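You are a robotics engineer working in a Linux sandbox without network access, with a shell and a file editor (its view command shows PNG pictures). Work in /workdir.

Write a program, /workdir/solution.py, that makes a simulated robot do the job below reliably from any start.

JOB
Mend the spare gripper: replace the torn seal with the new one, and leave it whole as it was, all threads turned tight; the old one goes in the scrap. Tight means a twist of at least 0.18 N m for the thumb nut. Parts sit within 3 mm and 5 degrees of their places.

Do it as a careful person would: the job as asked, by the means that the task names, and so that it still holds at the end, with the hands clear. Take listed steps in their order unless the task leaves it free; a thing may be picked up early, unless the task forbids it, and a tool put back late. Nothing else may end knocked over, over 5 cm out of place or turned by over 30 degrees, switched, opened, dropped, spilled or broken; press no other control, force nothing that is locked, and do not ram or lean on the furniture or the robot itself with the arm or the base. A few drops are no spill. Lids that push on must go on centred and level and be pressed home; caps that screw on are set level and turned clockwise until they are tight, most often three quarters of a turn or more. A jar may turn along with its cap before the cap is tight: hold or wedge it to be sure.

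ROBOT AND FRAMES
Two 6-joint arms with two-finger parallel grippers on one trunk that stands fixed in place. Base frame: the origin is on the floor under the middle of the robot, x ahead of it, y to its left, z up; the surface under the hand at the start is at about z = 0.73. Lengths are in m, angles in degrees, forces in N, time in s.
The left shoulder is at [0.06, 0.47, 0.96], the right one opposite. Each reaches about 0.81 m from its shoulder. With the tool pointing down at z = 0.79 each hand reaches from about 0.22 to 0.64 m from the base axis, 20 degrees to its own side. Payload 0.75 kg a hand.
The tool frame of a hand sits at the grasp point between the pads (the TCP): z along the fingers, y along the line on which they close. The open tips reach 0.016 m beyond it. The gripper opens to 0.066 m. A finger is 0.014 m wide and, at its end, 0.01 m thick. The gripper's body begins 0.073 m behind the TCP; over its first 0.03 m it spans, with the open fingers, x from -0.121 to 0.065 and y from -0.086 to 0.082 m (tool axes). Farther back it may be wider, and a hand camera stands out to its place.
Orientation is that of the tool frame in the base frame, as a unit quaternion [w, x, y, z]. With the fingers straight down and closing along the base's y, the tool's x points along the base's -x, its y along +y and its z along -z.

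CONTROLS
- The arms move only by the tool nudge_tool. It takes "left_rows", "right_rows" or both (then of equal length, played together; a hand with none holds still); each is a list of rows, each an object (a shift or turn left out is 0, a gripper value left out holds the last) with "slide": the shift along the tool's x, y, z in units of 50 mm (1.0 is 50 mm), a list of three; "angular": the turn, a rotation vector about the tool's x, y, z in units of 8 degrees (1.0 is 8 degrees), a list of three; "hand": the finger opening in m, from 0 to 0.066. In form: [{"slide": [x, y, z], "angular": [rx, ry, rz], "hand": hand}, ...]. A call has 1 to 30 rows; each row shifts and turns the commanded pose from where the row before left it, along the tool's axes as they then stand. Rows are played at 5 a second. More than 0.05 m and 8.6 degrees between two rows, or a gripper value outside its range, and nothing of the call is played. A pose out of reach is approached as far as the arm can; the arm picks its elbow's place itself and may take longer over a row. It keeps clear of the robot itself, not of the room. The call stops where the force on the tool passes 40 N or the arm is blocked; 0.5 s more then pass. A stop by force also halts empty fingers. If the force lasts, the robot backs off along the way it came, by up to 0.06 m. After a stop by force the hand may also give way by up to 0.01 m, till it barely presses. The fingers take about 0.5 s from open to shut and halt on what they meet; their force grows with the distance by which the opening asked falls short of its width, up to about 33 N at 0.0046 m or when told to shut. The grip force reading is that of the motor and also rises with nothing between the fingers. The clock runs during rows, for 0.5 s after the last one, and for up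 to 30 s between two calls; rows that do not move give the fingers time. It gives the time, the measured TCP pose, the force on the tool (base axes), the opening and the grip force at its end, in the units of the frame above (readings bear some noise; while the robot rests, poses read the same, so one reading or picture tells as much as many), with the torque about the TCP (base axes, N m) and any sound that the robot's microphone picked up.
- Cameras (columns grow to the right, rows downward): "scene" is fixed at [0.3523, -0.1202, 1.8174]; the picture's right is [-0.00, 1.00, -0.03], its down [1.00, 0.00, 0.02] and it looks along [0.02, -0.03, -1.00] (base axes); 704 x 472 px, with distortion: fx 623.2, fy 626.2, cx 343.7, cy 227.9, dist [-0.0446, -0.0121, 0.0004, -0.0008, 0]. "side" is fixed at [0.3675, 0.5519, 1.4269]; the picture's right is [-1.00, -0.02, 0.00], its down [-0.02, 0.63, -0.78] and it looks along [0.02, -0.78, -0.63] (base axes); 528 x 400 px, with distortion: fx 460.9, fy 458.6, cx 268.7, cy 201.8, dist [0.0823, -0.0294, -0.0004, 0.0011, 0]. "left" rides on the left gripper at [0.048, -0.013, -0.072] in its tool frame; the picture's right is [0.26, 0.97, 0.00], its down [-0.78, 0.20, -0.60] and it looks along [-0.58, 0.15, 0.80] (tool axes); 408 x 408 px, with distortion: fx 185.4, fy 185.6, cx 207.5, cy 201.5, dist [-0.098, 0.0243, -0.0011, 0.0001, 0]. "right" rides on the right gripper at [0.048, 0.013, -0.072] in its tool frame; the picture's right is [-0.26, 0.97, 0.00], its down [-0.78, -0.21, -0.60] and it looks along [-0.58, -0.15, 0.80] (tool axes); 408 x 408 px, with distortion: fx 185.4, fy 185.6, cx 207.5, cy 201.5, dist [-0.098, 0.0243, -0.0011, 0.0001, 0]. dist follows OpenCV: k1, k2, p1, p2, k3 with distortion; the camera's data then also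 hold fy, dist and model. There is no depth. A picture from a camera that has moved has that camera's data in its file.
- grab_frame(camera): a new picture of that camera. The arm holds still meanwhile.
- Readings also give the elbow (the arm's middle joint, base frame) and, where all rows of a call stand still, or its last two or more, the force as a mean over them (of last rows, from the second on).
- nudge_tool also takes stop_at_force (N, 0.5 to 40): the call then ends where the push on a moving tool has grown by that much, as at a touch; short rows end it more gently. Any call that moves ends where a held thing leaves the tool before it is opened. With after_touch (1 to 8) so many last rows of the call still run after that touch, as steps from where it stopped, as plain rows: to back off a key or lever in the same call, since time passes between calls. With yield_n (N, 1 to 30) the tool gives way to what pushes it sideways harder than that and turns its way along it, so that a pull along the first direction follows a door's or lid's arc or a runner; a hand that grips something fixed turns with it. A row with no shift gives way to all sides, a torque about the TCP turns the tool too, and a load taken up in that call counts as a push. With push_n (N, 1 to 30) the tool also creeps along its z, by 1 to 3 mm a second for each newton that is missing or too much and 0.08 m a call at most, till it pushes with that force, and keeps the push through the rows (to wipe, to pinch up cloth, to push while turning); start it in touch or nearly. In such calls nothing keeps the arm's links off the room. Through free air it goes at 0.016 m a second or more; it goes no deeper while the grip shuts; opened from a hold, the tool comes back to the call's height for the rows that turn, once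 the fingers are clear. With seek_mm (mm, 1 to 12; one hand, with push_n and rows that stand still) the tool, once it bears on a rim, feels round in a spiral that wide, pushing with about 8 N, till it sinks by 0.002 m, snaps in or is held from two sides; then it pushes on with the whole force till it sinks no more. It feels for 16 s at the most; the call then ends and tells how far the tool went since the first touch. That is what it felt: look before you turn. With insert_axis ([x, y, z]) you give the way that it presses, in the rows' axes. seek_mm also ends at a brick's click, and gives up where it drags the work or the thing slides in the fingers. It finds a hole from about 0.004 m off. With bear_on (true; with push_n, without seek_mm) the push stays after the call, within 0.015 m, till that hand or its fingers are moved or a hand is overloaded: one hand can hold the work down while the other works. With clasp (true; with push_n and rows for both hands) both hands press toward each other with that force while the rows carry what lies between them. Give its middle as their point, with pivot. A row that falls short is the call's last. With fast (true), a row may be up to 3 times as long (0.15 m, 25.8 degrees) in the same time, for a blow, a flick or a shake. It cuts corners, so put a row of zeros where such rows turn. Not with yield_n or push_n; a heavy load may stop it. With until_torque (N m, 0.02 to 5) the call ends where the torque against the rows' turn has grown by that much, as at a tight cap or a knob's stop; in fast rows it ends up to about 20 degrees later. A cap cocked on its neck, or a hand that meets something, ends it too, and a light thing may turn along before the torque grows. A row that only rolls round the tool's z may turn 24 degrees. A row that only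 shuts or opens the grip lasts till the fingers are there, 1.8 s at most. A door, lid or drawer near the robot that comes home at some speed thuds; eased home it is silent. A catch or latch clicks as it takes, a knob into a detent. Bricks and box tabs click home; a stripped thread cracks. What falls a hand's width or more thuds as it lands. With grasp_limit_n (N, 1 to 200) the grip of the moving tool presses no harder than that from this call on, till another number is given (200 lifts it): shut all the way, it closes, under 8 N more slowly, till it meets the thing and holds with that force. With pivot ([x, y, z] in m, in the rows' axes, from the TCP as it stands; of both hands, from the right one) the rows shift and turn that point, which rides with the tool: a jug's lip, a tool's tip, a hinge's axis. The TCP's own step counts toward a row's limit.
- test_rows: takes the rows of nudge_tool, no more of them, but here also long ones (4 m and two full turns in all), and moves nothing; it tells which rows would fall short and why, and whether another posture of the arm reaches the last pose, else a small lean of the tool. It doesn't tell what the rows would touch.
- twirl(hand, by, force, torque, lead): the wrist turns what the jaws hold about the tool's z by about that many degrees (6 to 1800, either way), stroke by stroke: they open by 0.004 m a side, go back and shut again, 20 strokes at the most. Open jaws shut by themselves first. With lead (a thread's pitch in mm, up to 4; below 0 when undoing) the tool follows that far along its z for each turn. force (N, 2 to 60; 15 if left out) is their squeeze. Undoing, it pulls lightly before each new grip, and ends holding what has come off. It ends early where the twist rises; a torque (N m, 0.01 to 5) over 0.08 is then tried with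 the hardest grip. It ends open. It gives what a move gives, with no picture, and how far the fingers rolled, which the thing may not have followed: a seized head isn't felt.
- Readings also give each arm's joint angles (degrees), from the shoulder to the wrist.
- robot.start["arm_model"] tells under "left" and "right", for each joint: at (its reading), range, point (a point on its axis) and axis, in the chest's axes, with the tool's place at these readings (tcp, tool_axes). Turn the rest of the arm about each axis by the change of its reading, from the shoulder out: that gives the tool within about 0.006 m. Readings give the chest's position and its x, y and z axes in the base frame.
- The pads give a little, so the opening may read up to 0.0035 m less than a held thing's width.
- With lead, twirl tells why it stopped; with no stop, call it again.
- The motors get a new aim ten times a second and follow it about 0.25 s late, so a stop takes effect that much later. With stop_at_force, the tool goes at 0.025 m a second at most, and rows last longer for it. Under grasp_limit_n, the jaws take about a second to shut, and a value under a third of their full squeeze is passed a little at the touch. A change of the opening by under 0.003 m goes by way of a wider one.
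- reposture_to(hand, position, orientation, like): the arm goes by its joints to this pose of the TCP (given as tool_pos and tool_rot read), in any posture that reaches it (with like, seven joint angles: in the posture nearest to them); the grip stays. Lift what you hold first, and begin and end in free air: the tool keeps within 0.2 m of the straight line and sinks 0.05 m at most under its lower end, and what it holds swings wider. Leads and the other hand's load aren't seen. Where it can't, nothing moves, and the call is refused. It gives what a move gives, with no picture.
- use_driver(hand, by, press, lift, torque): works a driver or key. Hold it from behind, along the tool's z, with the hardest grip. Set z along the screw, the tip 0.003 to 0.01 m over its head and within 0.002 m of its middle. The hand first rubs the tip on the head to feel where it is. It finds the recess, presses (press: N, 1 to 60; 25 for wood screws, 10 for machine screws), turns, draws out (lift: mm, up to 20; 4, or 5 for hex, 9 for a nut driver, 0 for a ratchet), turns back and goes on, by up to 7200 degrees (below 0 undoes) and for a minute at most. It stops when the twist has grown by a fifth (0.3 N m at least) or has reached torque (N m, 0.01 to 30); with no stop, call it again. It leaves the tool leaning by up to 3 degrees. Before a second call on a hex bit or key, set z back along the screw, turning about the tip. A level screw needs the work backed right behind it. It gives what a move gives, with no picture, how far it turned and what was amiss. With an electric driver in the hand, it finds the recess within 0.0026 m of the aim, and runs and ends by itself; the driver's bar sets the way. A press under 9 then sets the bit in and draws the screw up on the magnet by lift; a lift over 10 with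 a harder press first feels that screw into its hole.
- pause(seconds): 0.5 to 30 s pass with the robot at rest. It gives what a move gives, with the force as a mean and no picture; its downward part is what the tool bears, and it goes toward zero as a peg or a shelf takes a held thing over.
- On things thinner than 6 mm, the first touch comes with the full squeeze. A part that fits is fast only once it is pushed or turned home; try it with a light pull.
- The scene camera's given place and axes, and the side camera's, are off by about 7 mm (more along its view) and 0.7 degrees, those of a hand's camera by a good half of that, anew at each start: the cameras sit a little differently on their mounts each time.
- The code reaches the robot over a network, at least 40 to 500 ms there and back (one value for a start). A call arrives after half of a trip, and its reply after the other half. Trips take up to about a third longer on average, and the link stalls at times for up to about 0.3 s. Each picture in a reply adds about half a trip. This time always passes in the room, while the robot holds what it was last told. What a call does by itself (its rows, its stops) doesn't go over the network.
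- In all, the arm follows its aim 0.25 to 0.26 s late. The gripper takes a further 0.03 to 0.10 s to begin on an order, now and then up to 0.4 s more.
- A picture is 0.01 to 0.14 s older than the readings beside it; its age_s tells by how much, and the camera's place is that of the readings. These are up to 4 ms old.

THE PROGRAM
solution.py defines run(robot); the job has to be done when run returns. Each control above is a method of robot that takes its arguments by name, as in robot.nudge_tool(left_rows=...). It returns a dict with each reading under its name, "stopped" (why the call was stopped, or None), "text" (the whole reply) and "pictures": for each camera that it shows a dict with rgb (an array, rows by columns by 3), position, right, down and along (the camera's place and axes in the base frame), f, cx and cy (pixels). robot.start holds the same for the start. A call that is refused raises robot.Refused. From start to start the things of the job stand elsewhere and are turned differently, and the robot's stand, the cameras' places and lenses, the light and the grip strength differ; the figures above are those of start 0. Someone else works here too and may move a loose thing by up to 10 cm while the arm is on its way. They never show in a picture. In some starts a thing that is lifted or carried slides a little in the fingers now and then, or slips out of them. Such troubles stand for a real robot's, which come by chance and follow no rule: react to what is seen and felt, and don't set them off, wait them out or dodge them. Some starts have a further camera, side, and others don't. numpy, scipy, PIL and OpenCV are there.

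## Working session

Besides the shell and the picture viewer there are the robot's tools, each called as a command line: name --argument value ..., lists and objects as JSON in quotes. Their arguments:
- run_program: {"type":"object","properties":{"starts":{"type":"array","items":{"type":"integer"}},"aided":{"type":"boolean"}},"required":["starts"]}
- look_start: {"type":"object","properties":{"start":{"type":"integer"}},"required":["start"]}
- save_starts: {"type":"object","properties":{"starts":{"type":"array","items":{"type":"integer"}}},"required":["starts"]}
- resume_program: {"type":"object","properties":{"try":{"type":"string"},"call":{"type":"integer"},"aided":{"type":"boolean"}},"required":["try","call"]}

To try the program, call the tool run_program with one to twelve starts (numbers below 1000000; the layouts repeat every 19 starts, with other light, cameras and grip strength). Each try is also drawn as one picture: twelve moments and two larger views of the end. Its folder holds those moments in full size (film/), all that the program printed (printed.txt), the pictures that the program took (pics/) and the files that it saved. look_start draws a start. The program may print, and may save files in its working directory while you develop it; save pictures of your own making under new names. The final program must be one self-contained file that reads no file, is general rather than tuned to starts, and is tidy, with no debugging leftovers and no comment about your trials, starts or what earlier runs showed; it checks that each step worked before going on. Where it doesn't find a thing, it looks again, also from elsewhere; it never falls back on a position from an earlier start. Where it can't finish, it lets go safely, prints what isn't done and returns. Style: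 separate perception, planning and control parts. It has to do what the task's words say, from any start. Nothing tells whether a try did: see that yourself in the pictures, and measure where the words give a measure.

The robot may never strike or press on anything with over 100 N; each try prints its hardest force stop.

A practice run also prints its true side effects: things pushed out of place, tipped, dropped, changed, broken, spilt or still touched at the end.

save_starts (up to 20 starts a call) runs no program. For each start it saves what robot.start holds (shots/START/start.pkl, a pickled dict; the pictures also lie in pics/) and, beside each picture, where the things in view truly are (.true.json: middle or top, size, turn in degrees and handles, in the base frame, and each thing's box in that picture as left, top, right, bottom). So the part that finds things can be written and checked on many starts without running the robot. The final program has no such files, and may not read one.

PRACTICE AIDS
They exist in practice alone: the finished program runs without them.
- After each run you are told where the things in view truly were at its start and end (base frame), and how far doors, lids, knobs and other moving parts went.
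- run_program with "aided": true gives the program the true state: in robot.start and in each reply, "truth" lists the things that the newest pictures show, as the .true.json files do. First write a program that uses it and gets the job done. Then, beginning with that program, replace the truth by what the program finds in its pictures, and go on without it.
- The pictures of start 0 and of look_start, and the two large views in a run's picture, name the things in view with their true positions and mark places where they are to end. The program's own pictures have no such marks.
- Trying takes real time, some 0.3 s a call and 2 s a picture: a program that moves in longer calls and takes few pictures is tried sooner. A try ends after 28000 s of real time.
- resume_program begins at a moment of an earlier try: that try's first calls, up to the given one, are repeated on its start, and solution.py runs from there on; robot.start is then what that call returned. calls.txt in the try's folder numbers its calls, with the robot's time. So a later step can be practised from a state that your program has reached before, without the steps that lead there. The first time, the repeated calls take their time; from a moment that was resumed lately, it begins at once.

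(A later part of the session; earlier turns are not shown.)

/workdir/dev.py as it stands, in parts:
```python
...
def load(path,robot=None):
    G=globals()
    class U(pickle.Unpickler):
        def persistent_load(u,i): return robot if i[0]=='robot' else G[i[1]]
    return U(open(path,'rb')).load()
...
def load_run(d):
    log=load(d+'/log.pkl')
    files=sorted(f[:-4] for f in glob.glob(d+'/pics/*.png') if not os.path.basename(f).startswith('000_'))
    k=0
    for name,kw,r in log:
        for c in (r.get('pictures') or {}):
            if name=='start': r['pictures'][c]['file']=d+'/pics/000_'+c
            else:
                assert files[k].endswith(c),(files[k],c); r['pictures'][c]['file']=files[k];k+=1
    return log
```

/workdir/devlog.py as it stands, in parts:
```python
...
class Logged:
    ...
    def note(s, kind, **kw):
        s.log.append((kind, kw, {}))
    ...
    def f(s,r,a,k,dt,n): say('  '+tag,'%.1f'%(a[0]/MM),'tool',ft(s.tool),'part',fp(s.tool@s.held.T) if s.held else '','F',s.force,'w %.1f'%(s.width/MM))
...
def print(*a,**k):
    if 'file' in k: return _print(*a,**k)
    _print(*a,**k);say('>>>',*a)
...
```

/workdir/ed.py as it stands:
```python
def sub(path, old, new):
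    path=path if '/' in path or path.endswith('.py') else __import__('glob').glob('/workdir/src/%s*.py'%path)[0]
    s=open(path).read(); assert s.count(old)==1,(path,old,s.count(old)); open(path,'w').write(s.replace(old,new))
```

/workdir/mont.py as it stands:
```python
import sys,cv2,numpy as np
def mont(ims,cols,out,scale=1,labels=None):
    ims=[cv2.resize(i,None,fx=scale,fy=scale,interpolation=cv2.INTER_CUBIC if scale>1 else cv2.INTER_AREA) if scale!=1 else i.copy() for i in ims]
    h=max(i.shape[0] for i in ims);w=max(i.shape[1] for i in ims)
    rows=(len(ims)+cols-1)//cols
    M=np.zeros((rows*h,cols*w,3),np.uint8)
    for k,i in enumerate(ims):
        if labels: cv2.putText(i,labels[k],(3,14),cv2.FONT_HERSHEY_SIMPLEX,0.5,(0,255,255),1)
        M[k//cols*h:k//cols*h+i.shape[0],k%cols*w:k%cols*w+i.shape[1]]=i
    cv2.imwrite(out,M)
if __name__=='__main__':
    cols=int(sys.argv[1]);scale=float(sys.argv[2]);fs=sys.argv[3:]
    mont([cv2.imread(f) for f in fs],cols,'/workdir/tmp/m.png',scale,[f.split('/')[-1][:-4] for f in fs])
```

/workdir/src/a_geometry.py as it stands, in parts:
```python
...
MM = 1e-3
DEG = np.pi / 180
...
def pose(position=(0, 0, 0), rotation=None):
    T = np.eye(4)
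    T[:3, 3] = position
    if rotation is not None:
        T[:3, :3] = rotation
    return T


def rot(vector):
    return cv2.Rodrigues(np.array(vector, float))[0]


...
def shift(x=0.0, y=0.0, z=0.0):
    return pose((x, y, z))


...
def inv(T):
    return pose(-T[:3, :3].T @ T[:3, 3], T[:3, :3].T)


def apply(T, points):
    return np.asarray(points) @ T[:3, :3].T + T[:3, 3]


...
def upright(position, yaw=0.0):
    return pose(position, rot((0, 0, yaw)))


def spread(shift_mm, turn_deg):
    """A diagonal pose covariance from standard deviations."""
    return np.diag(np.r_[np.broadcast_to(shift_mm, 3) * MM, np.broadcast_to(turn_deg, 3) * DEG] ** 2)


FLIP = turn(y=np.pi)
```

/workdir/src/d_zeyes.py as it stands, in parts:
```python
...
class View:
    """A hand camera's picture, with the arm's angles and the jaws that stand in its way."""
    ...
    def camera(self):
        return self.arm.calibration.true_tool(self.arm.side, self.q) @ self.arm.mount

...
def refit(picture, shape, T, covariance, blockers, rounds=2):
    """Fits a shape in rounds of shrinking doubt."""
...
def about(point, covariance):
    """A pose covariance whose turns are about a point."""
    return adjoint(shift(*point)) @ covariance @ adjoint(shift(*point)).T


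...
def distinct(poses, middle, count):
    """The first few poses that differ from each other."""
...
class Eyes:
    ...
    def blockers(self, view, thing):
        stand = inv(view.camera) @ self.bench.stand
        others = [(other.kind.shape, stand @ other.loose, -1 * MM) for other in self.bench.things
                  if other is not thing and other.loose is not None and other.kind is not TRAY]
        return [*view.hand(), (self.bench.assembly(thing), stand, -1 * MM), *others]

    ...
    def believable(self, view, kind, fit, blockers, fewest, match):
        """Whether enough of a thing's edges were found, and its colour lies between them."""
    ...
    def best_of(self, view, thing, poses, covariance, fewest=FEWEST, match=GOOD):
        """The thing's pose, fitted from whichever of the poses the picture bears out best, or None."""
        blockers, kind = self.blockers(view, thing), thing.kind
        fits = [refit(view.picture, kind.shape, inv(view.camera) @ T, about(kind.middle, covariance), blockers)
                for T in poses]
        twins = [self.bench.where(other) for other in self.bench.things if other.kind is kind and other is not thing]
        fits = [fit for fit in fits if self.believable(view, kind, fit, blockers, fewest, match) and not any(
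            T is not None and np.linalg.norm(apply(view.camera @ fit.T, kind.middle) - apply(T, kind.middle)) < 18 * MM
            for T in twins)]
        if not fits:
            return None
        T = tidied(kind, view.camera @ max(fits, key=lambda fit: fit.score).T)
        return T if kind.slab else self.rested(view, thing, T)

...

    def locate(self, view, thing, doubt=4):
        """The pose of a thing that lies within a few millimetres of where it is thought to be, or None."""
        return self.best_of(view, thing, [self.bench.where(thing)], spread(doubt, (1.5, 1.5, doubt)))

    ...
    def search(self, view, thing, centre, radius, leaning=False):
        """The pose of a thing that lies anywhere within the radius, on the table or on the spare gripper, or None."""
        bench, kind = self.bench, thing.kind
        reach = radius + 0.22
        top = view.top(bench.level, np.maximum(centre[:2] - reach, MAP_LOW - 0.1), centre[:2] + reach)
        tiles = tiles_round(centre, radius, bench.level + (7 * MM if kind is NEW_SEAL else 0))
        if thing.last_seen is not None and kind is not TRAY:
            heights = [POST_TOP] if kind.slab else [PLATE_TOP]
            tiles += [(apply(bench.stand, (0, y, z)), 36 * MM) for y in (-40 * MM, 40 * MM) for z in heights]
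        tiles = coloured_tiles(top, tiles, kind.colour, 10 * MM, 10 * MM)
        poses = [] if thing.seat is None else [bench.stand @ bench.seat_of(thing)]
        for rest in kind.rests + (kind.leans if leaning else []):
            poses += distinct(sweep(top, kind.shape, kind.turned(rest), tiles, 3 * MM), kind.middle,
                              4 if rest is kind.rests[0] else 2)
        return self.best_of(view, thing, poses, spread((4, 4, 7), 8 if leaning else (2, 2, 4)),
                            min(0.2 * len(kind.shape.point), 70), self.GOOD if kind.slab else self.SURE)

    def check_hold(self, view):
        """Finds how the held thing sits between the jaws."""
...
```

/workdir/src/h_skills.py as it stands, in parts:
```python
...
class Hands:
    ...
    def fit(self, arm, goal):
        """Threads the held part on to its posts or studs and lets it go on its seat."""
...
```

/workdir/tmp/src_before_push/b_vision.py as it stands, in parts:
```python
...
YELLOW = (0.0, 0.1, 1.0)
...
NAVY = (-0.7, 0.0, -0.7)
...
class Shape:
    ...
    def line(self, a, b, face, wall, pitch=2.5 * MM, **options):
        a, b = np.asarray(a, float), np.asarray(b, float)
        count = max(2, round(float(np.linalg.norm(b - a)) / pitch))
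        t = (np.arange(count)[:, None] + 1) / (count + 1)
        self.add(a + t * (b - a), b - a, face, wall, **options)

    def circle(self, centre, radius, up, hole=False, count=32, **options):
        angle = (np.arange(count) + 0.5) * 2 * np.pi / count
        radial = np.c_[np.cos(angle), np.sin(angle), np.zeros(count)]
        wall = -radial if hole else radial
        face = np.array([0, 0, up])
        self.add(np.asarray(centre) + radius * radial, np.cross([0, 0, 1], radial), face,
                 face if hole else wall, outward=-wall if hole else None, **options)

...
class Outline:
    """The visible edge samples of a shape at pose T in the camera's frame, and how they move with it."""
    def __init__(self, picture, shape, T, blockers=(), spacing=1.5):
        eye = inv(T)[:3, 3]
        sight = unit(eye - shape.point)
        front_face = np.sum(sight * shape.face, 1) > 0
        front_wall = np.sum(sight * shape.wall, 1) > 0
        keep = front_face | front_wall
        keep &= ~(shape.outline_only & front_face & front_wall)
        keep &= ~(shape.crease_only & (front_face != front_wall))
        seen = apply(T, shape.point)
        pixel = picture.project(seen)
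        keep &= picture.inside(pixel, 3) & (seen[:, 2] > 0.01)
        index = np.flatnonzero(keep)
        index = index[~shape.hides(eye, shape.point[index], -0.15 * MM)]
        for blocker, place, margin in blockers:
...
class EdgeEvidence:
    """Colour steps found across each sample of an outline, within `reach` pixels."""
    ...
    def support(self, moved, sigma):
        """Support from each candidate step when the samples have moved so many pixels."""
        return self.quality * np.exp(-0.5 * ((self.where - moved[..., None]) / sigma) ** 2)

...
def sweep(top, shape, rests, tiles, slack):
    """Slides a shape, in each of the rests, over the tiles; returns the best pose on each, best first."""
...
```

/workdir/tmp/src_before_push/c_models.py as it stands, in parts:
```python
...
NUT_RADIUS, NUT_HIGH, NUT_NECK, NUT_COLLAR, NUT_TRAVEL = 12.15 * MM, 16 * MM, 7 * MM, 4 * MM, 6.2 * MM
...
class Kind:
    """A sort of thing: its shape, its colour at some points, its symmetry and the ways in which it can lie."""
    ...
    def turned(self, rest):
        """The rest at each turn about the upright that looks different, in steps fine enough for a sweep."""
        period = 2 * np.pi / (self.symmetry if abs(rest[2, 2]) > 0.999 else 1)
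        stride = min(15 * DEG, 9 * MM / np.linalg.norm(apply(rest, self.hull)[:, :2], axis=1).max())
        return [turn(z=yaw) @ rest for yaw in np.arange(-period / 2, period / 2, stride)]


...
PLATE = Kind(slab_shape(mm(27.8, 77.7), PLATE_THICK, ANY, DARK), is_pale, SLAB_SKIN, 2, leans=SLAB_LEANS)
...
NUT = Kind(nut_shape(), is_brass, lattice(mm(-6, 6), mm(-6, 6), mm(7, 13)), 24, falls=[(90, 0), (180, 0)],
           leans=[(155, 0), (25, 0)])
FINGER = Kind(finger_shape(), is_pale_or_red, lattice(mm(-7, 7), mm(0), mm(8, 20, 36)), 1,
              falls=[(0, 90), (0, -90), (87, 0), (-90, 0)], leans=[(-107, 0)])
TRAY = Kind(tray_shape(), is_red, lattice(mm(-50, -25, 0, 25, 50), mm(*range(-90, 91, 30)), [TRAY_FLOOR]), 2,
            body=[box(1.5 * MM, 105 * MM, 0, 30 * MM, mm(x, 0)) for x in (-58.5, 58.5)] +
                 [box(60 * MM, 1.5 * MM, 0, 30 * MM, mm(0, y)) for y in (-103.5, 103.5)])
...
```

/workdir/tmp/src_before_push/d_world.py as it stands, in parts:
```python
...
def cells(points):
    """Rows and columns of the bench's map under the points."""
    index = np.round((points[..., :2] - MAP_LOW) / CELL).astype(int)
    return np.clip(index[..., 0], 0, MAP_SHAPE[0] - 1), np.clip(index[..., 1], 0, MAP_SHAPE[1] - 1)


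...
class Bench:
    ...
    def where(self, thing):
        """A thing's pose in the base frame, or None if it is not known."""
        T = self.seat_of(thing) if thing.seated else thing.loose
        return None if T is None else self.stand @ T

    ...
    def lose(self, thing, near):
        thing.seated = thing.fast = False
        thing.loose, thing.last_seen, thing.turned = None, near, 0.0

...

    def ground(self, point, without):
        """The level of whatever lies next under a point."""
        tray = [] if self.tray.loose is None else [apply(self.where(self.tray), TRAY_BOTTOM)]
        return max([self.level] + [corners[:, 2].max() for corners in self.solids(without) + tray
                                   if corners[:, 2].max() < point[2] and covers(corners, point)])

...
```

```bash
cd /workdir; grep -v "went\|settle" runs/031_start19/dev.txt | cut -c1-230; python3 t22.py 031_start19
```

```text
 204    0 [('finger', '(373.1 -478.3 -2.6 yaw -60 tilt 0)'), ('finger', '(293.7 -158.9 -2.6 yaw 180 tilt 0)'), ('thumb nut', '(281.7 -258.6 -2.6 yaw -0 tilt 0)'), ('thumb nut', '(290.6 -408.4 -2.6 yaw -0 tilt 0)'), ('cover plate',
 204    0 lay (281.7 -258.6 15.4 yaw -30 lean 0) (335.0 -330.0 15.4 yaw -45 lean 0)
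 206  525   locate p1 thumb nut (281.5 -259.0 -2.6 yaw 0 tilt 0) m0.91/n44 [-0.2 -0.4 0.0 | 0.0 0.0 0.2] true-bel [1.53 1.   2.64] tilt 0
 209  532   grip 0.0 tool (280.8 -259.0 14.9 yaw -30 lean 0) part  F [ 2.1  1.8 -0.6] w 24.6
 212  540   let go (336.6 -329.2 -3.4 yaw 45 tilt 0) F [-0.1 -0.2  9.2]
 213  541   grip 34.5 tool (335.9 -329.1 14.2 yaw -45 lean 0) part  F [-0.3  0.4  4.4] w 34.7
 215  544   locate p2 thumb nut (336.5 -328.6 -2.6 yaw 0 tilt 0) m0.95/n44 [-0.0 0.6 0.8 | 0.0 0.0 -0.0] true-bel [ 1.47 -0.4   2.64] tilt 0
 235  598   locate p11 thumb nut (336.4 -328.7 -2.6 yaw 0 tilt 0) m0.95/n44 [-0.1 -0.1 0.0 | 0.0 0.0 -0.0] true-bel [ 1.6  -0.31  2.64] tilt 0
 238  604   grip 0.0 tool (336.4 -327.2 16.1 yaw -90 lean 0) part  F [1.7 1.5 0. ] w 24.9
 247  628   let go (337.4 -328.5 -2.7 yaw 0 tilt 0) F [-4.3 -1.4 10.3]
 248  630   grip 34.5 tool (338.2 -326.4 15.9 yaw -90 lean 0) part  F [-0.7 -0.5  1.9] w 34.4
 250  632   locate p15 thumb nut (337.9 -328.0 -2.6 yaw 0 tilt 0) m0.98/n44 [0.5 0.5 0.1 | 0.0 0.0 -0.0] true-bel [ 1.15 -0.01  2.64] tilt 0
 250  632 lay (335.0 -323.0 15.6 yaw -60 lean 35) (331.2 -323.4 19.0 yaw 120 lean 35)
 252  637   locate p16 thumb nut (338.6 -328.3 -2.6 yaw 0 tilt 0) m1.00/n49 [0.7 -0.3 0.0 | 0.0 0.0 -0.0] true-bel [0.42 0.33 2.64] tilt 0
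 255  643   grip 0.0 tool (336.7 -320.8 16.3 yaw -60 lean 35) part  F [ 0.9  1.  -0.4] w 25.0
 259  657   let go (339.1 -336.4 6.8 yaw -150 tilt 70) F [-0.3 -1.9  5.2]
 260  658   grip 34.5 tool (331.0 -322.9 20.0 yaw 120 lean 35) part  F [0.1 0.2 0. ] w 34.9
 262  661   locate p17 thumb nut None m0.53/n48 expected (339.3 -336.8 9.5 yaw -150 tilt 90) true-bel [-0.3   3.92  2.48] tilt 90
 262  661 TROUBLE the thumb nut is not where it was
 264  668   search p18 thumb nut (False,) None m1.00/n34 m0.63/n54 m0.63/n40  0.7s
 264  668   search p18 thumb nut (True,) None m1.00/n34 m0.65/n57 m0.65/n57  1.0s
 266  675   search p19 thumb nut (False,) (337.8 -332.1 9.5 yaw -149 tilt 90) m1.00/n41 m0.67/n61 m0.59/n64 true-bel [ 1.29 -0.8   2.49] tilt 90 0.7s
 266  675 lay (335.4 -328.0 15.6 yaw 121 lean 41) (332.7 -326.0 14.7 yaw 120 lean 29)
 268  680   locate p20 thumb nut (336.8 -330.8 9.5 yaw -150 tilt 90) m0.75/n64 [0.3 0.0 1.6 | 0.0 -0.3 0.0] true-bel [ 2.3  -2.07  2.49] tilt 90
 271  687   grip 0.0 tool (335.0 -327.1 16.2 yaw 120 lean 41) part  F [-0.3  0.6 -0.9] w 24.9
 274  697   let go (336.2 -332.1 16.6 yaw -150 tilt 160) F [-3.  -1.2  5.4]
 275  698   grip 34.5 tool (333.0 -324.9 15.3 yaw 120 lean 29) part  F [-1.1 -0.6  0.3] w 34.8
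 277  701   locate p21 thumb nut (332.9 -329.0 13.4 yaw 0 tilt 180) m0.97/n64 [-1.9 -0.7 3.7 | 0.0 0.0 0.0] 
 296  754   locate p30 thumb nut (332.2 -329.2 13.4 yaw 0 tilt 180) m0.92/n64 [-0.7 0.2 0.0 | 0.0 -0.0 -0.0] 
 299  760   grip 0.0 tool (332.4 -329.0 14.0 yaw -90 lean 0) part  F [-0.6 -0.9  0.4] w 24.6
 309  788   let go (332.1 -329.4 13.4 yaw -84 tilt 180) F [-5.7 -2.6 16. ]
 310  790   grip 34.5 tool (329.6 -328.5 13.9 yaw -90 lean 0) part  F [-6.6 -2.   8.5] w 33.7
 312  792   locate p34 thumb nut (332.5 -329.4 13.4 yaw 0 tilt 180) m0.91/n64 [0.4 -0.1 -0.0 | 0.0 0.0 0.0] true-bel [1.55 0.38 2.64] tilt 180
 312  792 UPRIGHT AGAIN
 314  798   search p35 thumb nut (False,) (333.6 -329.1 13.4 yaw 0 tilt 180) m0.94/n64 m1.00/n44 m1.00/n34 true-bel [0.37 0.14 2.64] tilt 180 0.6s
 314  798  plan right  cost 1.06 from (333.6 -329.1 13.4 yaw -0 tilt 180) tool (331.5 -337.0 15.0 yaw -105 lean 35) to (310.0 -332.3 13.7 yaw 0 tilt 107) tool (310.0 -333.2 21.9 yaw -90 lean 38) 5.5s
 316  810   locate p36 thumb nut (330.3 -329.2 13.4 yaw 0 tilt 180) m1.00/n64 [-3.3 0.0 0.0 | 0.0 0.0 0.0] true-bel [3.71 0.17 2.64] tilt 180
 320  818   grip 0.0 tool (327.9 -336.5 15.8 yaw -107 lean 36) part  F [ 1.8 -0.3 -0.4] w 24.8
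 323  828   let go (310.5 -331.8 13.9 yaw 0 tilt 107) F [-0.8  0.   8. ]
 324  830   grip 34.5 tool (310.7 -330.8 21.3 yaw -90 lean 38) part  F [ 0.  -1.1  0.6] w 34.6
 326  832   locate p37 thumb nut (309.4 -330.7 9.5 yaw 0 tilt 90) m0.98/n64 [-1.1 -2.1 -0.7 | 0.0 0.2 0.0] true-bel [0.59 2.73 2.49] tilt 90
 326  832  plan right  cost 0.59 from (309.4 -330.7 9.5 yaw 0 tilt 90) tool (309.4 -345.3 16.1 yaw -90 lean 35) to (291.2 -242.0 -0.6 yaw -150 tilt 17) tool (292.2 -243.8 15.3 yaw 120 lean 38) 0.4s
 328  839   locate p38 thumb nut (306.7 -327.9 9.5 yaw 1 tilt 90) m0.68/n50 [-2.7 0.0 -2.8 | 0.0 0.8 0.0] true-bel [ 3.19 -0.05  2.49] tilt 90
 331  846   grip 0.0 tool (306.7 -342.6 15.4 yaw -89 lean 35) part  F [ 1.3  0.2 -1.2] w 25.0
 335  860   let go (291.1 -240.1 -0.7 yaw -150 tilt 16) F [-1.4 -2.1  6.1]
 336  861   grip 34.5 tool (292.6 -241.8 14.9 yaw 120 lean 38) part  F [-1.3 -3.   7.4] w 35.5
 338  864   locate p39 thumb nut (292.9 -241.2 -2.6 yaw 0 tilt 0) m0.88/n49 [2.9 -3.1 -1.6 | 0.0 0.0 -0.0] true-bel [3.12 0.2  2.64] tilt 0
 338  864 END 39 pictures
thumb nut 0 d 203 tilt 0 err [ 0.95 -1.49  2.64] tilt 0 err [ 1.19 -1.54  2.64]
thumb nut 0 d 248 tilt 0 err [ 0.33 -1.45  2.64] tilt 0 err [ 0.24 -1.68  2.64]
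thumb nut 0 d 247 tilt 0 err [ 0.09 -0.96  2.64] tilt 0 err [-0.03 -1.09  2.64]
thumb nut 0 d 123 tilt 0 err [ 1.69 -0.71  2.64] tilt 0 err [ 1.7  -0.46  2.64]
thumb nut 0 d 139 tilt 0 err [ 1.14 -0.6   2.64] tilt 0 err [ 1.17 -0.66  2.64]
thumb nut 0 d 142 tilt 0 err [ 1.02 -0.5   2.64] tilt 0 err [ 0.96 -0.48  2.64]
thumb nut 0 d 164 tilt 0 err [1.07 0.34 2.64] tilt 0 err [1.09 0.34 2.64]
thumb nut 0 d 163 tilt 0 err [ 1.33 -1.6   2.64] tilt 0 err [ 1.35 -1.58  2.64]
thumb nut 0 d 106 None tilt 0 err [-6.5  21.25 33.64]
thumb nut 0 d 105 None tilt 0 err [-19.1    8.97  34.64]
thumb nut 0 d 104 None tilt 0 err [15.69 17.6  34.64]
thumb nut 180 d 102 tilt 0 err [13.27 15.28 32.64] tilt 0 err [13.26 15.34 32.64]
thumb nut 179 d 103 None None
thumb nut 180 d 102 tilt 0 err [-0.92 -8.8  16.31] tilt 0 err [-0.95 -8.97 16.46]
```

View /workdir/tmp/m.png

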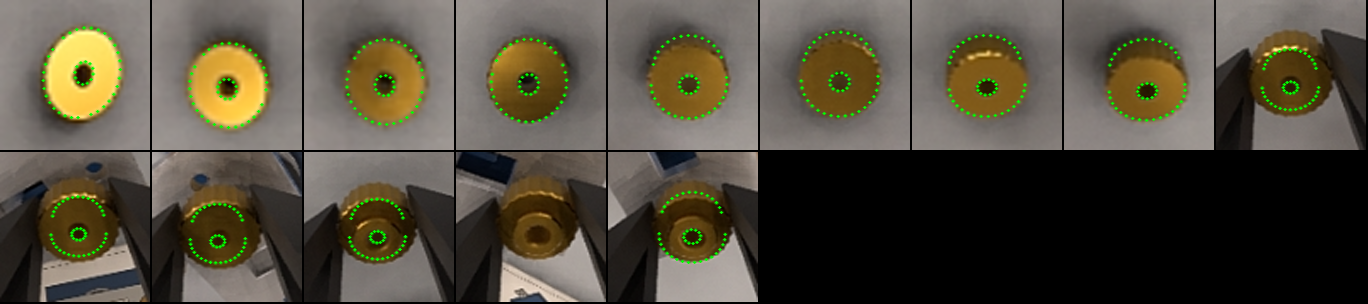

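```bash
cd /workdir; python3 pv.py runs/031_start19 6 300 17z 19z 20z 37z 38z 39z 21z 30z 34z 35z 36z 16z
```

```text
(no output)
```

View /workdir/tmp/m.png

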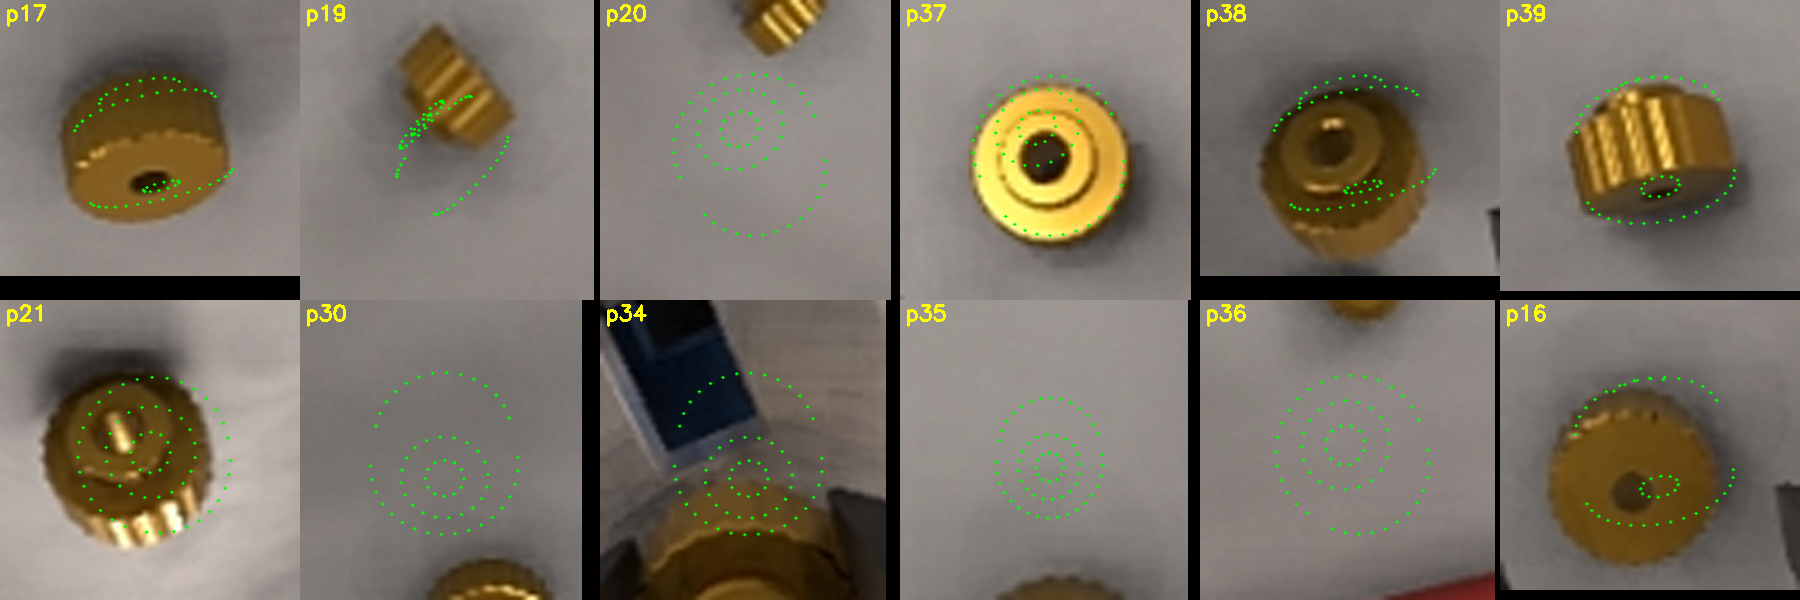

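```bash
cd /workdir; ls runs/031_start19/pics/*.png | wc -l; ls runs/031_start19/pics/*.png | head -5;  ls runs/031_start19/pics/*.png | tail -2
```

```text
40
runs/031_start19/pics/245_right.png
runs/031_start19/pics/247_right.png
runs/031_start19/pics/257_right.png
runs/031_start19/pics/259_right.png
runs/031_start19/pics/261_right.png
runs/031_start19/pics/377_right.png
runs/031_start19/pics/388_right.png
```

```bash
cd /workdir; python3 - <<'EOF'
s=open('dev.py').read()
s=s.replace("    k=0\n    for name,kw,r in log:","    k=len(files)-sum(len(r.get('pictures') or {}) for n,_,r in log if n!='start')\n    for name,kw,r in log:")
open('dev.py','w').write(s)
EOF
python3 pv.py runs/031_start19 6 300 17z 19z 20z 37z 38z 39z 21z 30z 34z 35z 36z 16z
```

```text
(no output)
```

View /workdir/tmp/m.png

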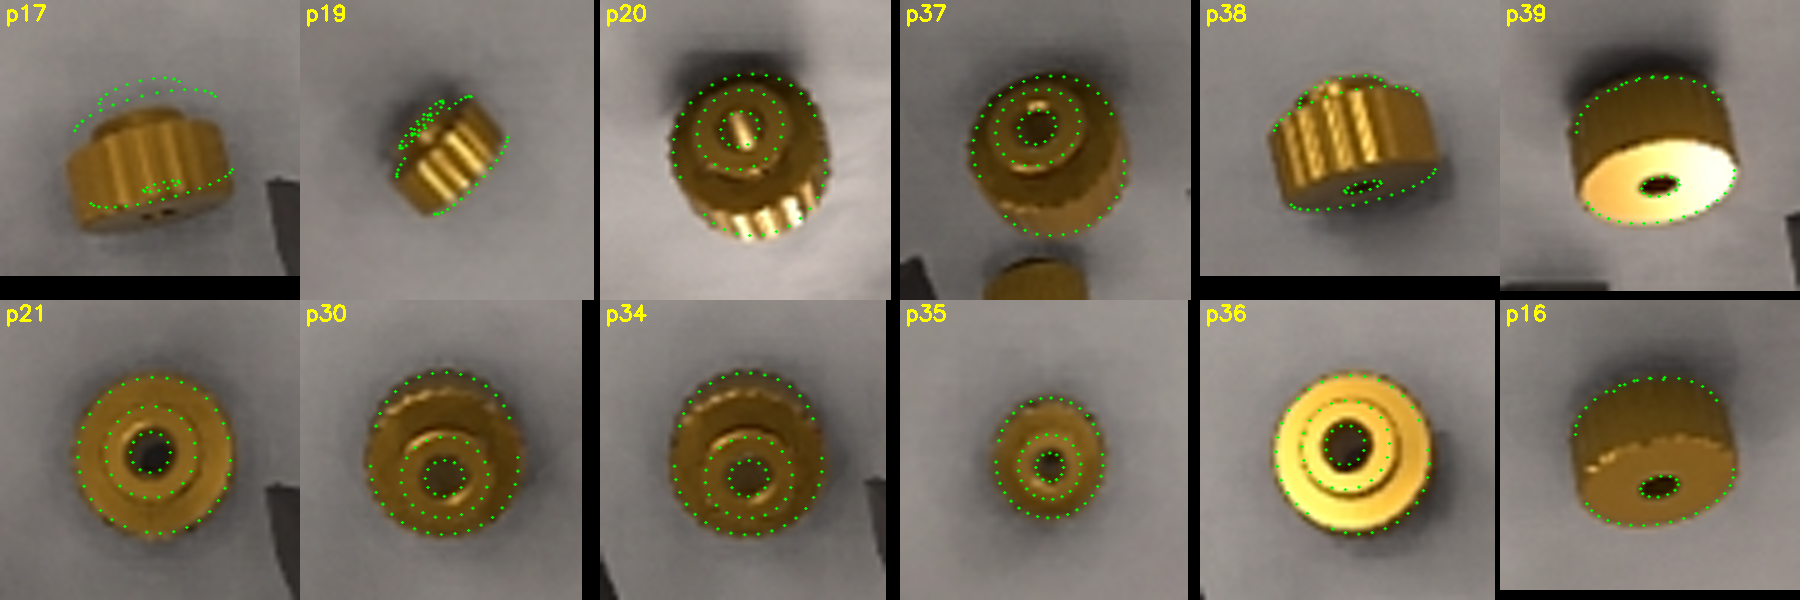

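```bash
cd /workdir; cat > t28.py <<'EOF'
"""nut: upright against flipped, on all pictures of a dataset run"""
from dev import *
import sys
class R: Refused=Exception
def views(run):
    job,out,_=load('runs/%s/views.pkl'%run,R());log=load_run('runs/'+run);arm=job.arms[0];w=.066;k=0
    for name,kw,r in log:
        w=r.get('right_gripper_width',w)
        if name=='grab_frame':
            k+=1;f=r['pictures']['right']['file'];d=json.load(open(f+'.json'));d['rgb']=cv2.imread(f+'.png')[:,:,::-1]
            arm.reply={**arm.reply,'right_gripper_width':w};arm.held=None
            yield job,k,View(arm,d)
POSES={'031_start19':{**{k:((336.5,-328.6),0,0) for k in range(2,12)},15:((338,-328),0,0),16:((338,-328),0,0),**{k:((337.8,-332.1),1,-150) for k in(17,18,19,20)},**{k:((332.3,-329.2),2,0) for k in[*range(21,31),34,35,36]},37:((308.5,-329.5),1,0),38:((308.5,-329.5),1,0),39:((293,-241),0,0)}}
for run,ps in POSES.items():
  for job,k,v in views(run):
    if k not in ps: continue
    b=job.bench;e=job.hands.eyes;nut=b.nuts[0];xy,rest,yaw=ps[k]
    T=upright((*np.array(xy)*MM,b.level),yaw*DEG)@NUT.rests[rest]
    if rest==1: T=pose((*np.array(xy)*MM,T[2,3]),T[:3,:3])
    b.note(nut,T);bl=e.blockers(v,nut)
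    fs=[refit(v.picture,NUT.shape,inv(v.camera)@X,about(NUT.middle,spread(4,(1.5,1.5,4))),bl) for X in(T,T@shift(z=20*MM)@FLIP)]
    L=e.locate(v,nut);b.lose(nut,T[:3,3]);S=e.search(v,nut,T[:3,3],.05)
    d=lambda X:'None' if X is None else '%.0f/%.1f'%(np.arccos(np.clip(X[:3,2]@T[:3,2],-1,1))/DEG,np.linalg.norm(apply(X,NUT.middle)-apply(T,NUT.middle))/MM)
    print(k,'rest',rest,'d %.0f'%(np.linalg.norm(v.camera[:3,3]-T[:3,3])/MM),*['m%.2f n%.0f s%5.1f |'%(f.match,f.count,f.score) if f else None for f in fs],'diff %.1f'%(fs[0].score-fs[1].score),'locate',d(L),'search',d(S))
EOF
python3 t28.py; cat > e16.py <<'EOF'
from ed import sub
sub('c_models','''    for height, up in ((NUT_HIGH, 1), (0, -1)):
        shape.circle((0, 0, height), 3.1 * MM, up, hole=True, look=NAVY, count=12)
''','''    for height, up, bore in ((NUT_HIGH, 1, 3.1 * MM), (0, -1, 3.5 * MM)):
        shape.circle((0, 0, height), bore, up, hole=True, look=NAVY, count=12)
    for angle in np.arange(16) * np.pi / 8:
        ridge, before, after = (rot((0, 0, angle + part * np.pi / 16))[:, 0] for part in (0, -1, 1))
        shape.line(NUT_RADIUS * ridge + (0, 0, NUT_COLLAR), NUT_RADIUS * ridge + (0, 0, NUT_HIGH), before, after,
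                   look=YELLOW, only="outline")
''')
EOF
python3 e16.py; echo; python3 t28.py
```

```text
2 rest 0 d 152 m0.95 n44 s 27.2 | m0.53 n64 s 12.9 | diff 14.3 locate 0/0.0 search 0/0.1
3 rest 0 d 286 m1.00 n44 s 29.7 | m0.62 n64 s 22.8 | diff 6.9 locate 0/1.2 search 0/1.2
4 rest 0 d 288 m1.00 n44 s 32.0 | m0.69 n64 s 25.6 | diff 6.4 locate 0/1.5 search 0/1.6
5 rest 0 d 286 m1.00 n44 s 32.2 | m0.69 n64 s 27.5 | diff 4.7 locate 0/1.5 search 0/1.5
6 rest 0 d 147 m1.00 n44 s 30.4 | m0.69 n64 s 26.4 | diff 3.9 locate 0/0.4 search 0/0.4
7 rest 0 d 153 m0.89 n44 s 26.3 | m0.61 n64 s 18.1 | diff 8.2 locate 0/0.4 search 0/0.4
8 rest 0 d 155 m0.98 n44 s 27.7 | m0.61 n64 s 18.2 | diff 9.6 locate 0/0.5 search 0/0.5
9 rest 0 d 172 m1.00 n44 s 31.5 | m0.58 n64 s 20.0 | diff 11.5 locate 0/0.8 search 0/0.9
10 rest 0 d 172 m1.00 n44 s 31.5 | m0.61 n64 s 20.2 | diff 11.3 locate 0/1.2 search 0/1.2
11 rest 0 d 152 m0.95 n44 s 27.1 | m0.47 n64 s 14.1 | diff 13.0 locate 0/0.1 search 0/0.1
15 rest 0 d 155 m0.98 n44 s 27.6 | m0.50 n64 s 14.5 | diff 13.1 locate 0/0.1 search 0/0.1
16 rest 0 d 154 m1.00 n49 s 35.3 | m0.59 n59 s 18.5 | diff 16.8 locate 0/0.7 search 0/0.7
17 rest 1 d 153 m0.53 n48 s 13.5 | m0.55 n49 s  8.7 | diff 4.9 locate None search None
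18 rest 1 d 273 m0.65 n40 s 14.5 | m0.58 n41 s 12.9 | diff 1.6 locate 1/1.2 search None
19 rest 1 d 275 m0.74 n42 s 15.6 | m0.60 n41 s 11.3 | diff 4.3 locate 0/0.5 search None
20 rest 1 d 142 m0.77 n64 s 24.0 | m0.61 n44 s 14.8 | diff 9.2 locate 0/1.7 search None
21 rest 2 d 146 m0.97 n64 s 39.6 | m1.00 n44 s 30.1 | diff 9.6 locate 0/0.6 search 0/0.7
22 rest 2 d 278 m0.91 n64 s 37.3 | m1.00 n44 s 31.0 | diff 6.4 locate 0/0.9 search 0/0.9
23 rest 2 d 277 m0.83 n64 s 34.0 | m1.00 n44 s 31.5 | diff 2.6 locate 0/1.4 search 0/1.5
24 rest 2 d 287 m0.84 n64 s 35.9 | m1.00 n44 s 31.4 | diff 4.5 locate 0/1.3 search 0/1.2
25 rest 2 d 138 m0.91 n64 s 28.8 | m0.93 n44 s 23.3 | diff 5.5 locate 0/0.6 search 0/0.7
26 rest 2 d 139 m0.81 n64 s 29.2 | m0.93 n44 s 24.1 | diff 5.1 locate 0/0.2 search 0/0.1
27 rest 2 d 139 m0.84 n64 s 29.3 | m0.95 n44 s 24.3 | diff 5.0 locate 0/0.3 search 0/0.3
28 rest 2 d 160 m0.89 n64 s 37.8 | m0.73 n44 s 20.3 | diff 17.5 locate 0/1.1 search 0/1.1
29 rest 2 d 159 m0.91 n64 s 36.3 | m0.91 n44 s 22.7 | diff 13.6 locate 0/0.7 search 0/0.7
30 rest 2 d 138 m0.92 n64 s 31.9 | m0.91 n44 s 24.5 | diff 7.4 locate 0/0.1 search 0/0.1
34 rest 2 d 140 m0.91 n64 s 32.9 | m1.00 n44 s 25.7 | diff 7.1 locate 0/0.2 search 0/0.2
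35 rest 2 d 269 m0.92 n64 s 39.6 | m1.00 n44 s 32.0 | diff 7.6 locate 0/1.3 search 0/1.3
36 rest 2 d 140 m1.00 n64 s 37.3 | m0.93 n44 s 25.9 | diff 11.5 locate 0/2.0 search 0/2.0
37 rest 1 d 143 m0.98 n64 s 35.9 | m0.75 n44 s 20.1 | diff 15.8 locate 0/1.5 search 179/5.3
38 rest 1 d 152 m0.68 n50 s 18.7 | m0.64 n52 s 11.1 | diff 7.6 locate 1/2.3 search 2/2.3
39 rest 0 d 153 m0.94 n49 s 24.6 | m0.51 n59 s 14.1 | diff 10.5 locate 0/0.3 search 0/0.3

2 rest 0 d 152 m0.98 n53 s 33.3 | m0.61 n72 s 22.3 | diff 11.0 locate 0/0.0 search 0/0.1
3 rest 0 d 286 m1.00 n47 s 31.5 | m0.60 n67 s 22.9 | diff 8.6 locate 0/1.2 search 0/1.2
4 rest 0 d 288 m1.00 n47 s 33.4 | m0.67 n66 s 25.0 | diff 8.4 locate 0/1.5 search 0/1.5
5 rest 0 d 286 m1.00 n46 s 33.7 | m0.70 n66 s 28.1 | diff 5.5 locate 0/1.5 search 0/1.5
6 rest 0 d 147 m1.00 n47 s 32.7 | m0.63 n67 s 24.6 | diff 8.2 locate 0/0.4 search 0/0.4
7 rest 0 d 153 m0.92 n53 s 32.7 | m0.58 n72 s 22.4 | diff 10.3 locate 0/0.4 search 0/0.5
8 rest 0 d 155 m0.98 n52 s 32.6 | m0.62 n72 s 22.2 | diff 10.4 locate 0/0.5 search 0/0.5
9 rest 0 d 172 m1.00 n54 s 37.9 | m0.66 n74 s 27.0 | diff 10.9 locate 0/0.8 search 0/0.8
10 rest 0 d 172 m1.00 n54 s 38.1 | m0.66 n74 s 26.9 | diff 11.1 locate 0/1.2 search 0/1.1
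11 rest 0 d 152 m0.94 n53 s 32.1 | m0.60 n72 s 21.8 | diff 10.3 locate 0/0.1 search 0/0.1
15 rest 0 d 155 m0.96 n53 s 32.4 | m0.60 n72 s 21.8 | diff 10.6 locate 0/0.2 search 0/0.1
16 rest 0 d 154 m1.00 n59 s 39.4 | m0.63 n68 s 20.8 | diff 18.6 locate 0/0.7 search 0/0.7
17 rest 1 d 153 m0.57 n58 s 14.3 | m0.60 n59 s 14.3 | diff 0.0 locate None search None
18 rest 1 d 273 m0.70 n50 s 18.1 | m0.55 n51 s 14.1 | diff 4.0 locate 1/1.3 search None
19 rest 1 d 275 m0.80 n51 s 21.2 | m0.66 n52 s 15.2 | diff 6.0 locate 0/1.1 search None
20 rest 1 d 142 m0.86 n74 s 33.2 | m0.68 n54 s 21.4 | diff 11.8 locate 0/1.6 search None
21 rest 2 d 146 m0.97 n66 s 42.6 | m1.00 n46 s 31.8 | diff 10.8 locate 0/0.6 search 0/0.7
22 rest 2 d 278 m0.91 n67 s 38.4 | m1.00 n48 s 33.0 | diff 5.4 locate 0/0.9 search 0/0.9
23 rest 2 d 277 m0.84 n67 s 35.7 | m1.00 n47 s 33.5 | diff 2.1 locate 0/1.4 search 0/1.5
24 rest 2 d 287 m0.85 n68 s 38.3 | m1.00 n48 s 33.8 | diff 4.5 locate 0/1.3 search 0/1.2
25 rest 2 d 138 m0.89 n71 s 33.9 | m0.94 n53 s 26.4 | diff 7.5 locate 0/0.6 search 0/0.6
26 rest 2 d 139 m0.83 n71 s 34.5 | m0.96 n53 s 28.7 | diff 5.8 locate 0/0.2 search 0/0.2
27 rest 2 d 139 m0.86 n72 s 35.4 | m0.96 n53 s 29.0 | diff 6.4 locate 0/0.3 search 0/0.3
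28 rest 2 d 160 m0.92 n74 s 45.0 | m0.78 n54 s 26.6 | diff 18.4 locate 0/1.1 search 0/1.1
29 rest 2 d 159 m0.89 n74 s 40.8 | m0.93 n54 s 28.2 | diff 12.6 locate 0/0.6 search 0/0.7
30 rest 2 d 138 m0.92 n71 s 37.4 | m0.94 n53 s 28.7 | diff 8.7 locate 0/0.1 search 0/0.0
34 rest 2 d 140 m0.92 n71 s 37.6 | m1.00 n53 s 30.7 | diff 6.9 locate 0/0.2 search 0/0.2
35 rest 2 d 269 m0.92 n66 s 40.3 | m1.00 n46 s 33.6 | diff 6.7 locate 0/1.3 search 0/1.3
36 rest 2 d 140 m1.00 n68 s 42.5 | m0.94 n49 s 28.0 | diff 14.5 locate 0/2.0 search 0/2.0
37 rest 1 d 143 m0.97 n74 s 41.6 | m0.78 n54 s 25.1 | diff 16.5 locate 0/1.5 search 179/5.4
38 rest 1 d 152 m0.73 n60 s 21.4 | m0.58 n63 s 14.1 | diff 7.3 locate 1/2.3 search 1/2.3
39 rest 0 d 153 m0.92 n59 s 28.9 | m0.56 n68 s 16.6 | diff 12.3 locate 0/0.2 search 0/0.3
```

```bash
cd /workdir; cat > t29.py <<'EOF'
exec(open('t28.py').read().split('for run,ps')[0])
ims=[]
for job,k,v in views('031_start19'):
    if k not in (17,18,19,20,38,37): continue
    b=job.bench;e=job.hands.eyes;nut=b.nuts[0];xy,rest,yaw=POSES['031_start19'][k]
    T=upright((*np.array(xy)*MM,b.level),yaw*DEG)@NUT.rests[rest];T=pose((*np.array(xy)*MM,T[2,3]),T[:3,:3])
    f=refit(v.picture,NUT.shape,inv(v.camera)@T,about(NUT.middle,spread(4,(1.5,1.5,4))),())
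    o=Outline(v.picture,NUT.shape,f.T);ev=EdgeEvidence(v.picture,o,3.5);ok=ev.support(np.zeros(len(o.index)),.8).max(1)>.12
    c=o.pixel.mean(0).astype(int);r=26 if k not in(18,19) else 16;s=450/(2*r)
    im=cv2.resize(v.picture.rgb[c[1]-r:c[1]+r,c[0]-r:c[0]+r,::-1],(450,450),interpolation=cv2.INTER_CUBIC)
    for p,g,w in zip(o.pixel,ok,o.weight): cv2.circle(im,tuple(((p-c+r+.5)*s).astype(int).tolist()),max(1,int(4*w)),(0,255,0) if g else (0,0,255),-1)
    cv2.putText(im,'%d m%.2f'%(k,f.match),(5,20),0,.7,(0,255,255),2);ims.append(im)
cv2.imwrite('tmp/m.png',np.vstack([np.hstack(ims[:3]),np.hstack(ims[3:])]))
EOF
python3 t29.py
```

```text
(no output)
```

View /workdir/tmp/m.png

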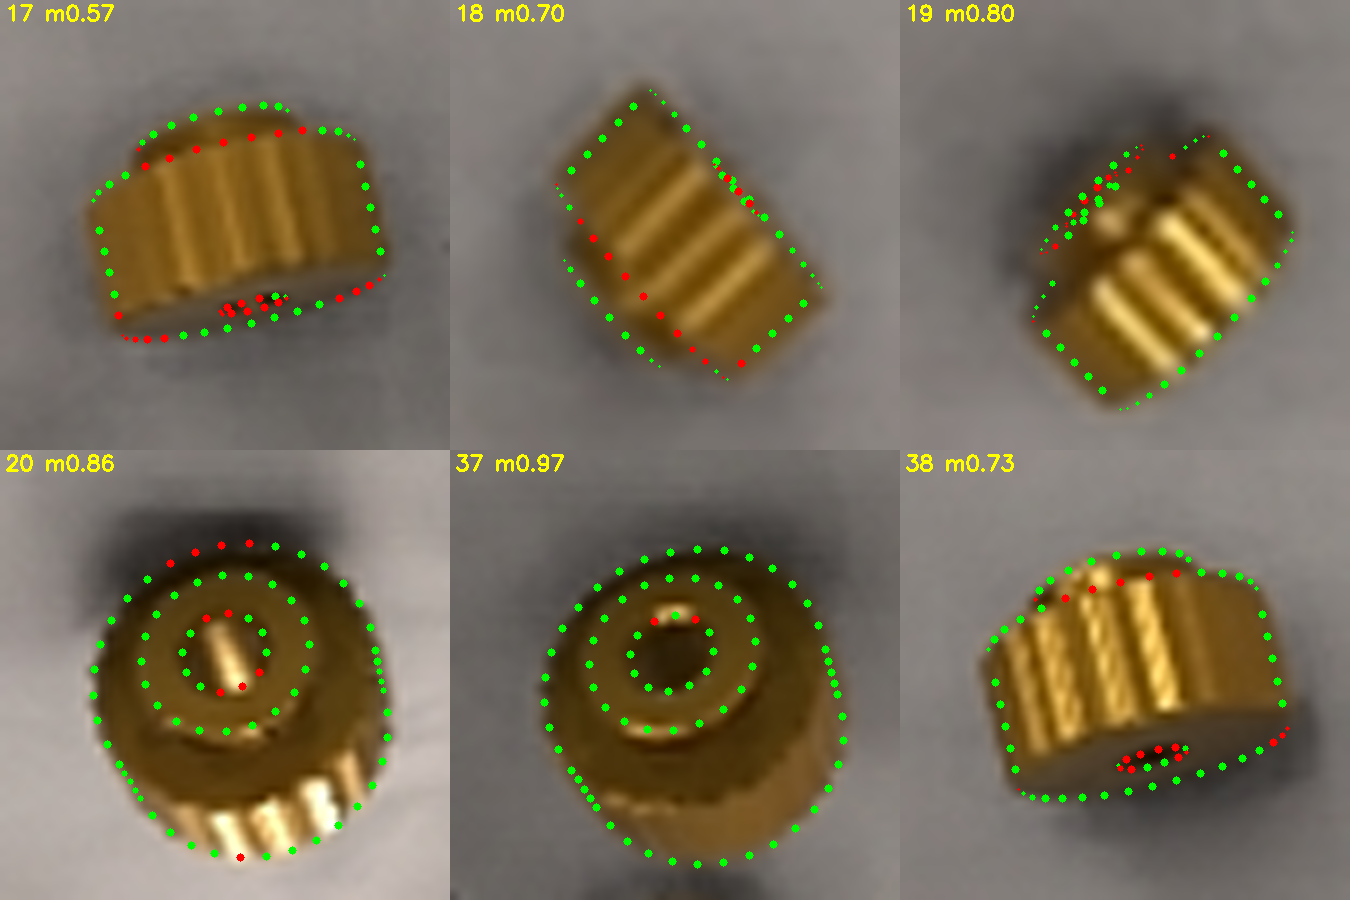

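```bash
cd /workdir; cat > e17.py <<'EOF'
from ed import sub
sub('b_vision','''        front_face = np.sum(sight * shape.face, 1) > 0
        front_wall = np.sum(sight * shape.wall, 1) > 0
''','''        grazing = 0.4 * np.all(shape.face == shape.wall, 1)
        front_face = np.sum(sight * shape.face, 1) > grazing
        front_wall = np.sum(sight * shape.wall, 1) > grazing
''')
sub('d_zeyes','''        return self.best_of(view, thing, [self.bench.where(thing)], spread(doubt, (1.5, 1.5, doubt)))''',
'''        T = self.bench.where(thing)
        poses = [T, T @ NUT_REVERSED] if thing.kind is NUT and not thing.seated else [T]
        return self.best_of(view, thing, poses, spread(4, (1.5, 1.5, 4)))''')
sub('d_zeyes','def locate(self, view, thing, doubt=4):','def locate(self, view, thing):')
sub('c_models','''FINGER = Kind(''','''NUT_REVERSED = shift(z=NUT_HIGH + NUT_COLLAR) @ FLIP
FINGER = Kind(''')
sub('d_zeyes','''        for rest in kind.rests + (kind.leans if leaning else []):
            poses += distinct(sweep(top, kind.shape, kind.turned(rest), tiles, 3 * MM), kind.middle,
                              4 if rest is kind.rests[0] else 2)
''','''        for rest in kind.rests + (kind.leans if leaning else []):
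            turns = kind.turned(rest)
            found = (T for T in sweep(top, kind.shape, turns, tiles, 3 * MM) if not bench.taken(thing, T))
            for T in distinct(found, kind.middle, 4 if rest is kind.rests[0] else 2):
                spot = apply(T, kind.middle) - apply(rest, kind.middle)
                poses += [shift(*spot) @ turned for turned in turns] if kind is NUT else [T]
''')
sub('d_zeyes','''        twins = [self.bench.where(other) for other in self.bench.things if other.kind is kind and other is not thing]
        fits = [fit for fit in fits if self.believable(view, kind, fit, blockers, fewest, match) and not any(
            T is not None and np.linalg.norm(apply(view.camera @ fit.T, kind.middle) - apply(T, kind.middle)) < 18 * MM
            for T in twins)]
''','''        fits = [fit for fit in fits if self.believable(view, kind, fit, blockers, fewest, match) and
                not self.bench.taken(thing, view.camera @ fit.T)]
''')
sub('d_world','''    def ground(self, point, without):''','''    def taken(self, thing, T):
        """Whether a pose is that of the thing's twin, or lies deep in something that is not part of the job."""
        middle = apply(T, thing.kind.middle)
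        twins = [self.where(other) for other in self.things if other.kind is thing.kind and other is not thing]
        return self.strange[cells(middle)] > 0.06 or any(
            np.linalg.norm(apply(twin, thing.kind.middle) - middle) < 18 * MM for twin in twins if twin is not None)

    def ground(self, point, without):''')
sub('d_zeyes','min(0.2 * len(kind.shape.point), 70)','20 if kind is NUT else min(0.2 * len(kind.shape.point), 70)')
EOF
python3 e17.py; time python3 t28.py | grep "rest 1"; python3 -c "
from dev import *
print([len(k.shape.point) for k in (NUT,FINGER,PLATE,TRAY)])"
```

```text
17 rest 1 d 153 m0.68 n48 s 16.1 | m0.73 n49 s 16.0 | diff 0.0 locate 0/0.7 search 180/1.2
18 rest 1 d 273 m0.73 n41 s 15.9 | m0.58 n43 s 12.4 | diff 3.5 locate 1/1.3 search 1/1.3
19 rest 1 d 275 m0.89 n42 s 19.6 | m0.78 n42 s 16.6 | diff 3.1 locate 0/1.1 search 0/1.1
20 rest 1 d 142 m0.86 n74 s 33.2 | m0.68 n54 s 21.4 | diff 11.8 locate 0/1.6 search 1/1.7
37 rest 1 d 143 m0.97 n74 s 41.6 | m0.78 n54 s 25.1 | diff 16.5 locate 0/1.5 search 1/1.6
38 rest 1 d 152 m0.83 n49 s 21.4 | m0.63 n52 s 13.6 | diff 7.8 locate 0/2.3 search 1/2.3
[188, 354, 340, 328]
real	0m48.370s
user	0m47.723s
sys	0m0.852s
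```

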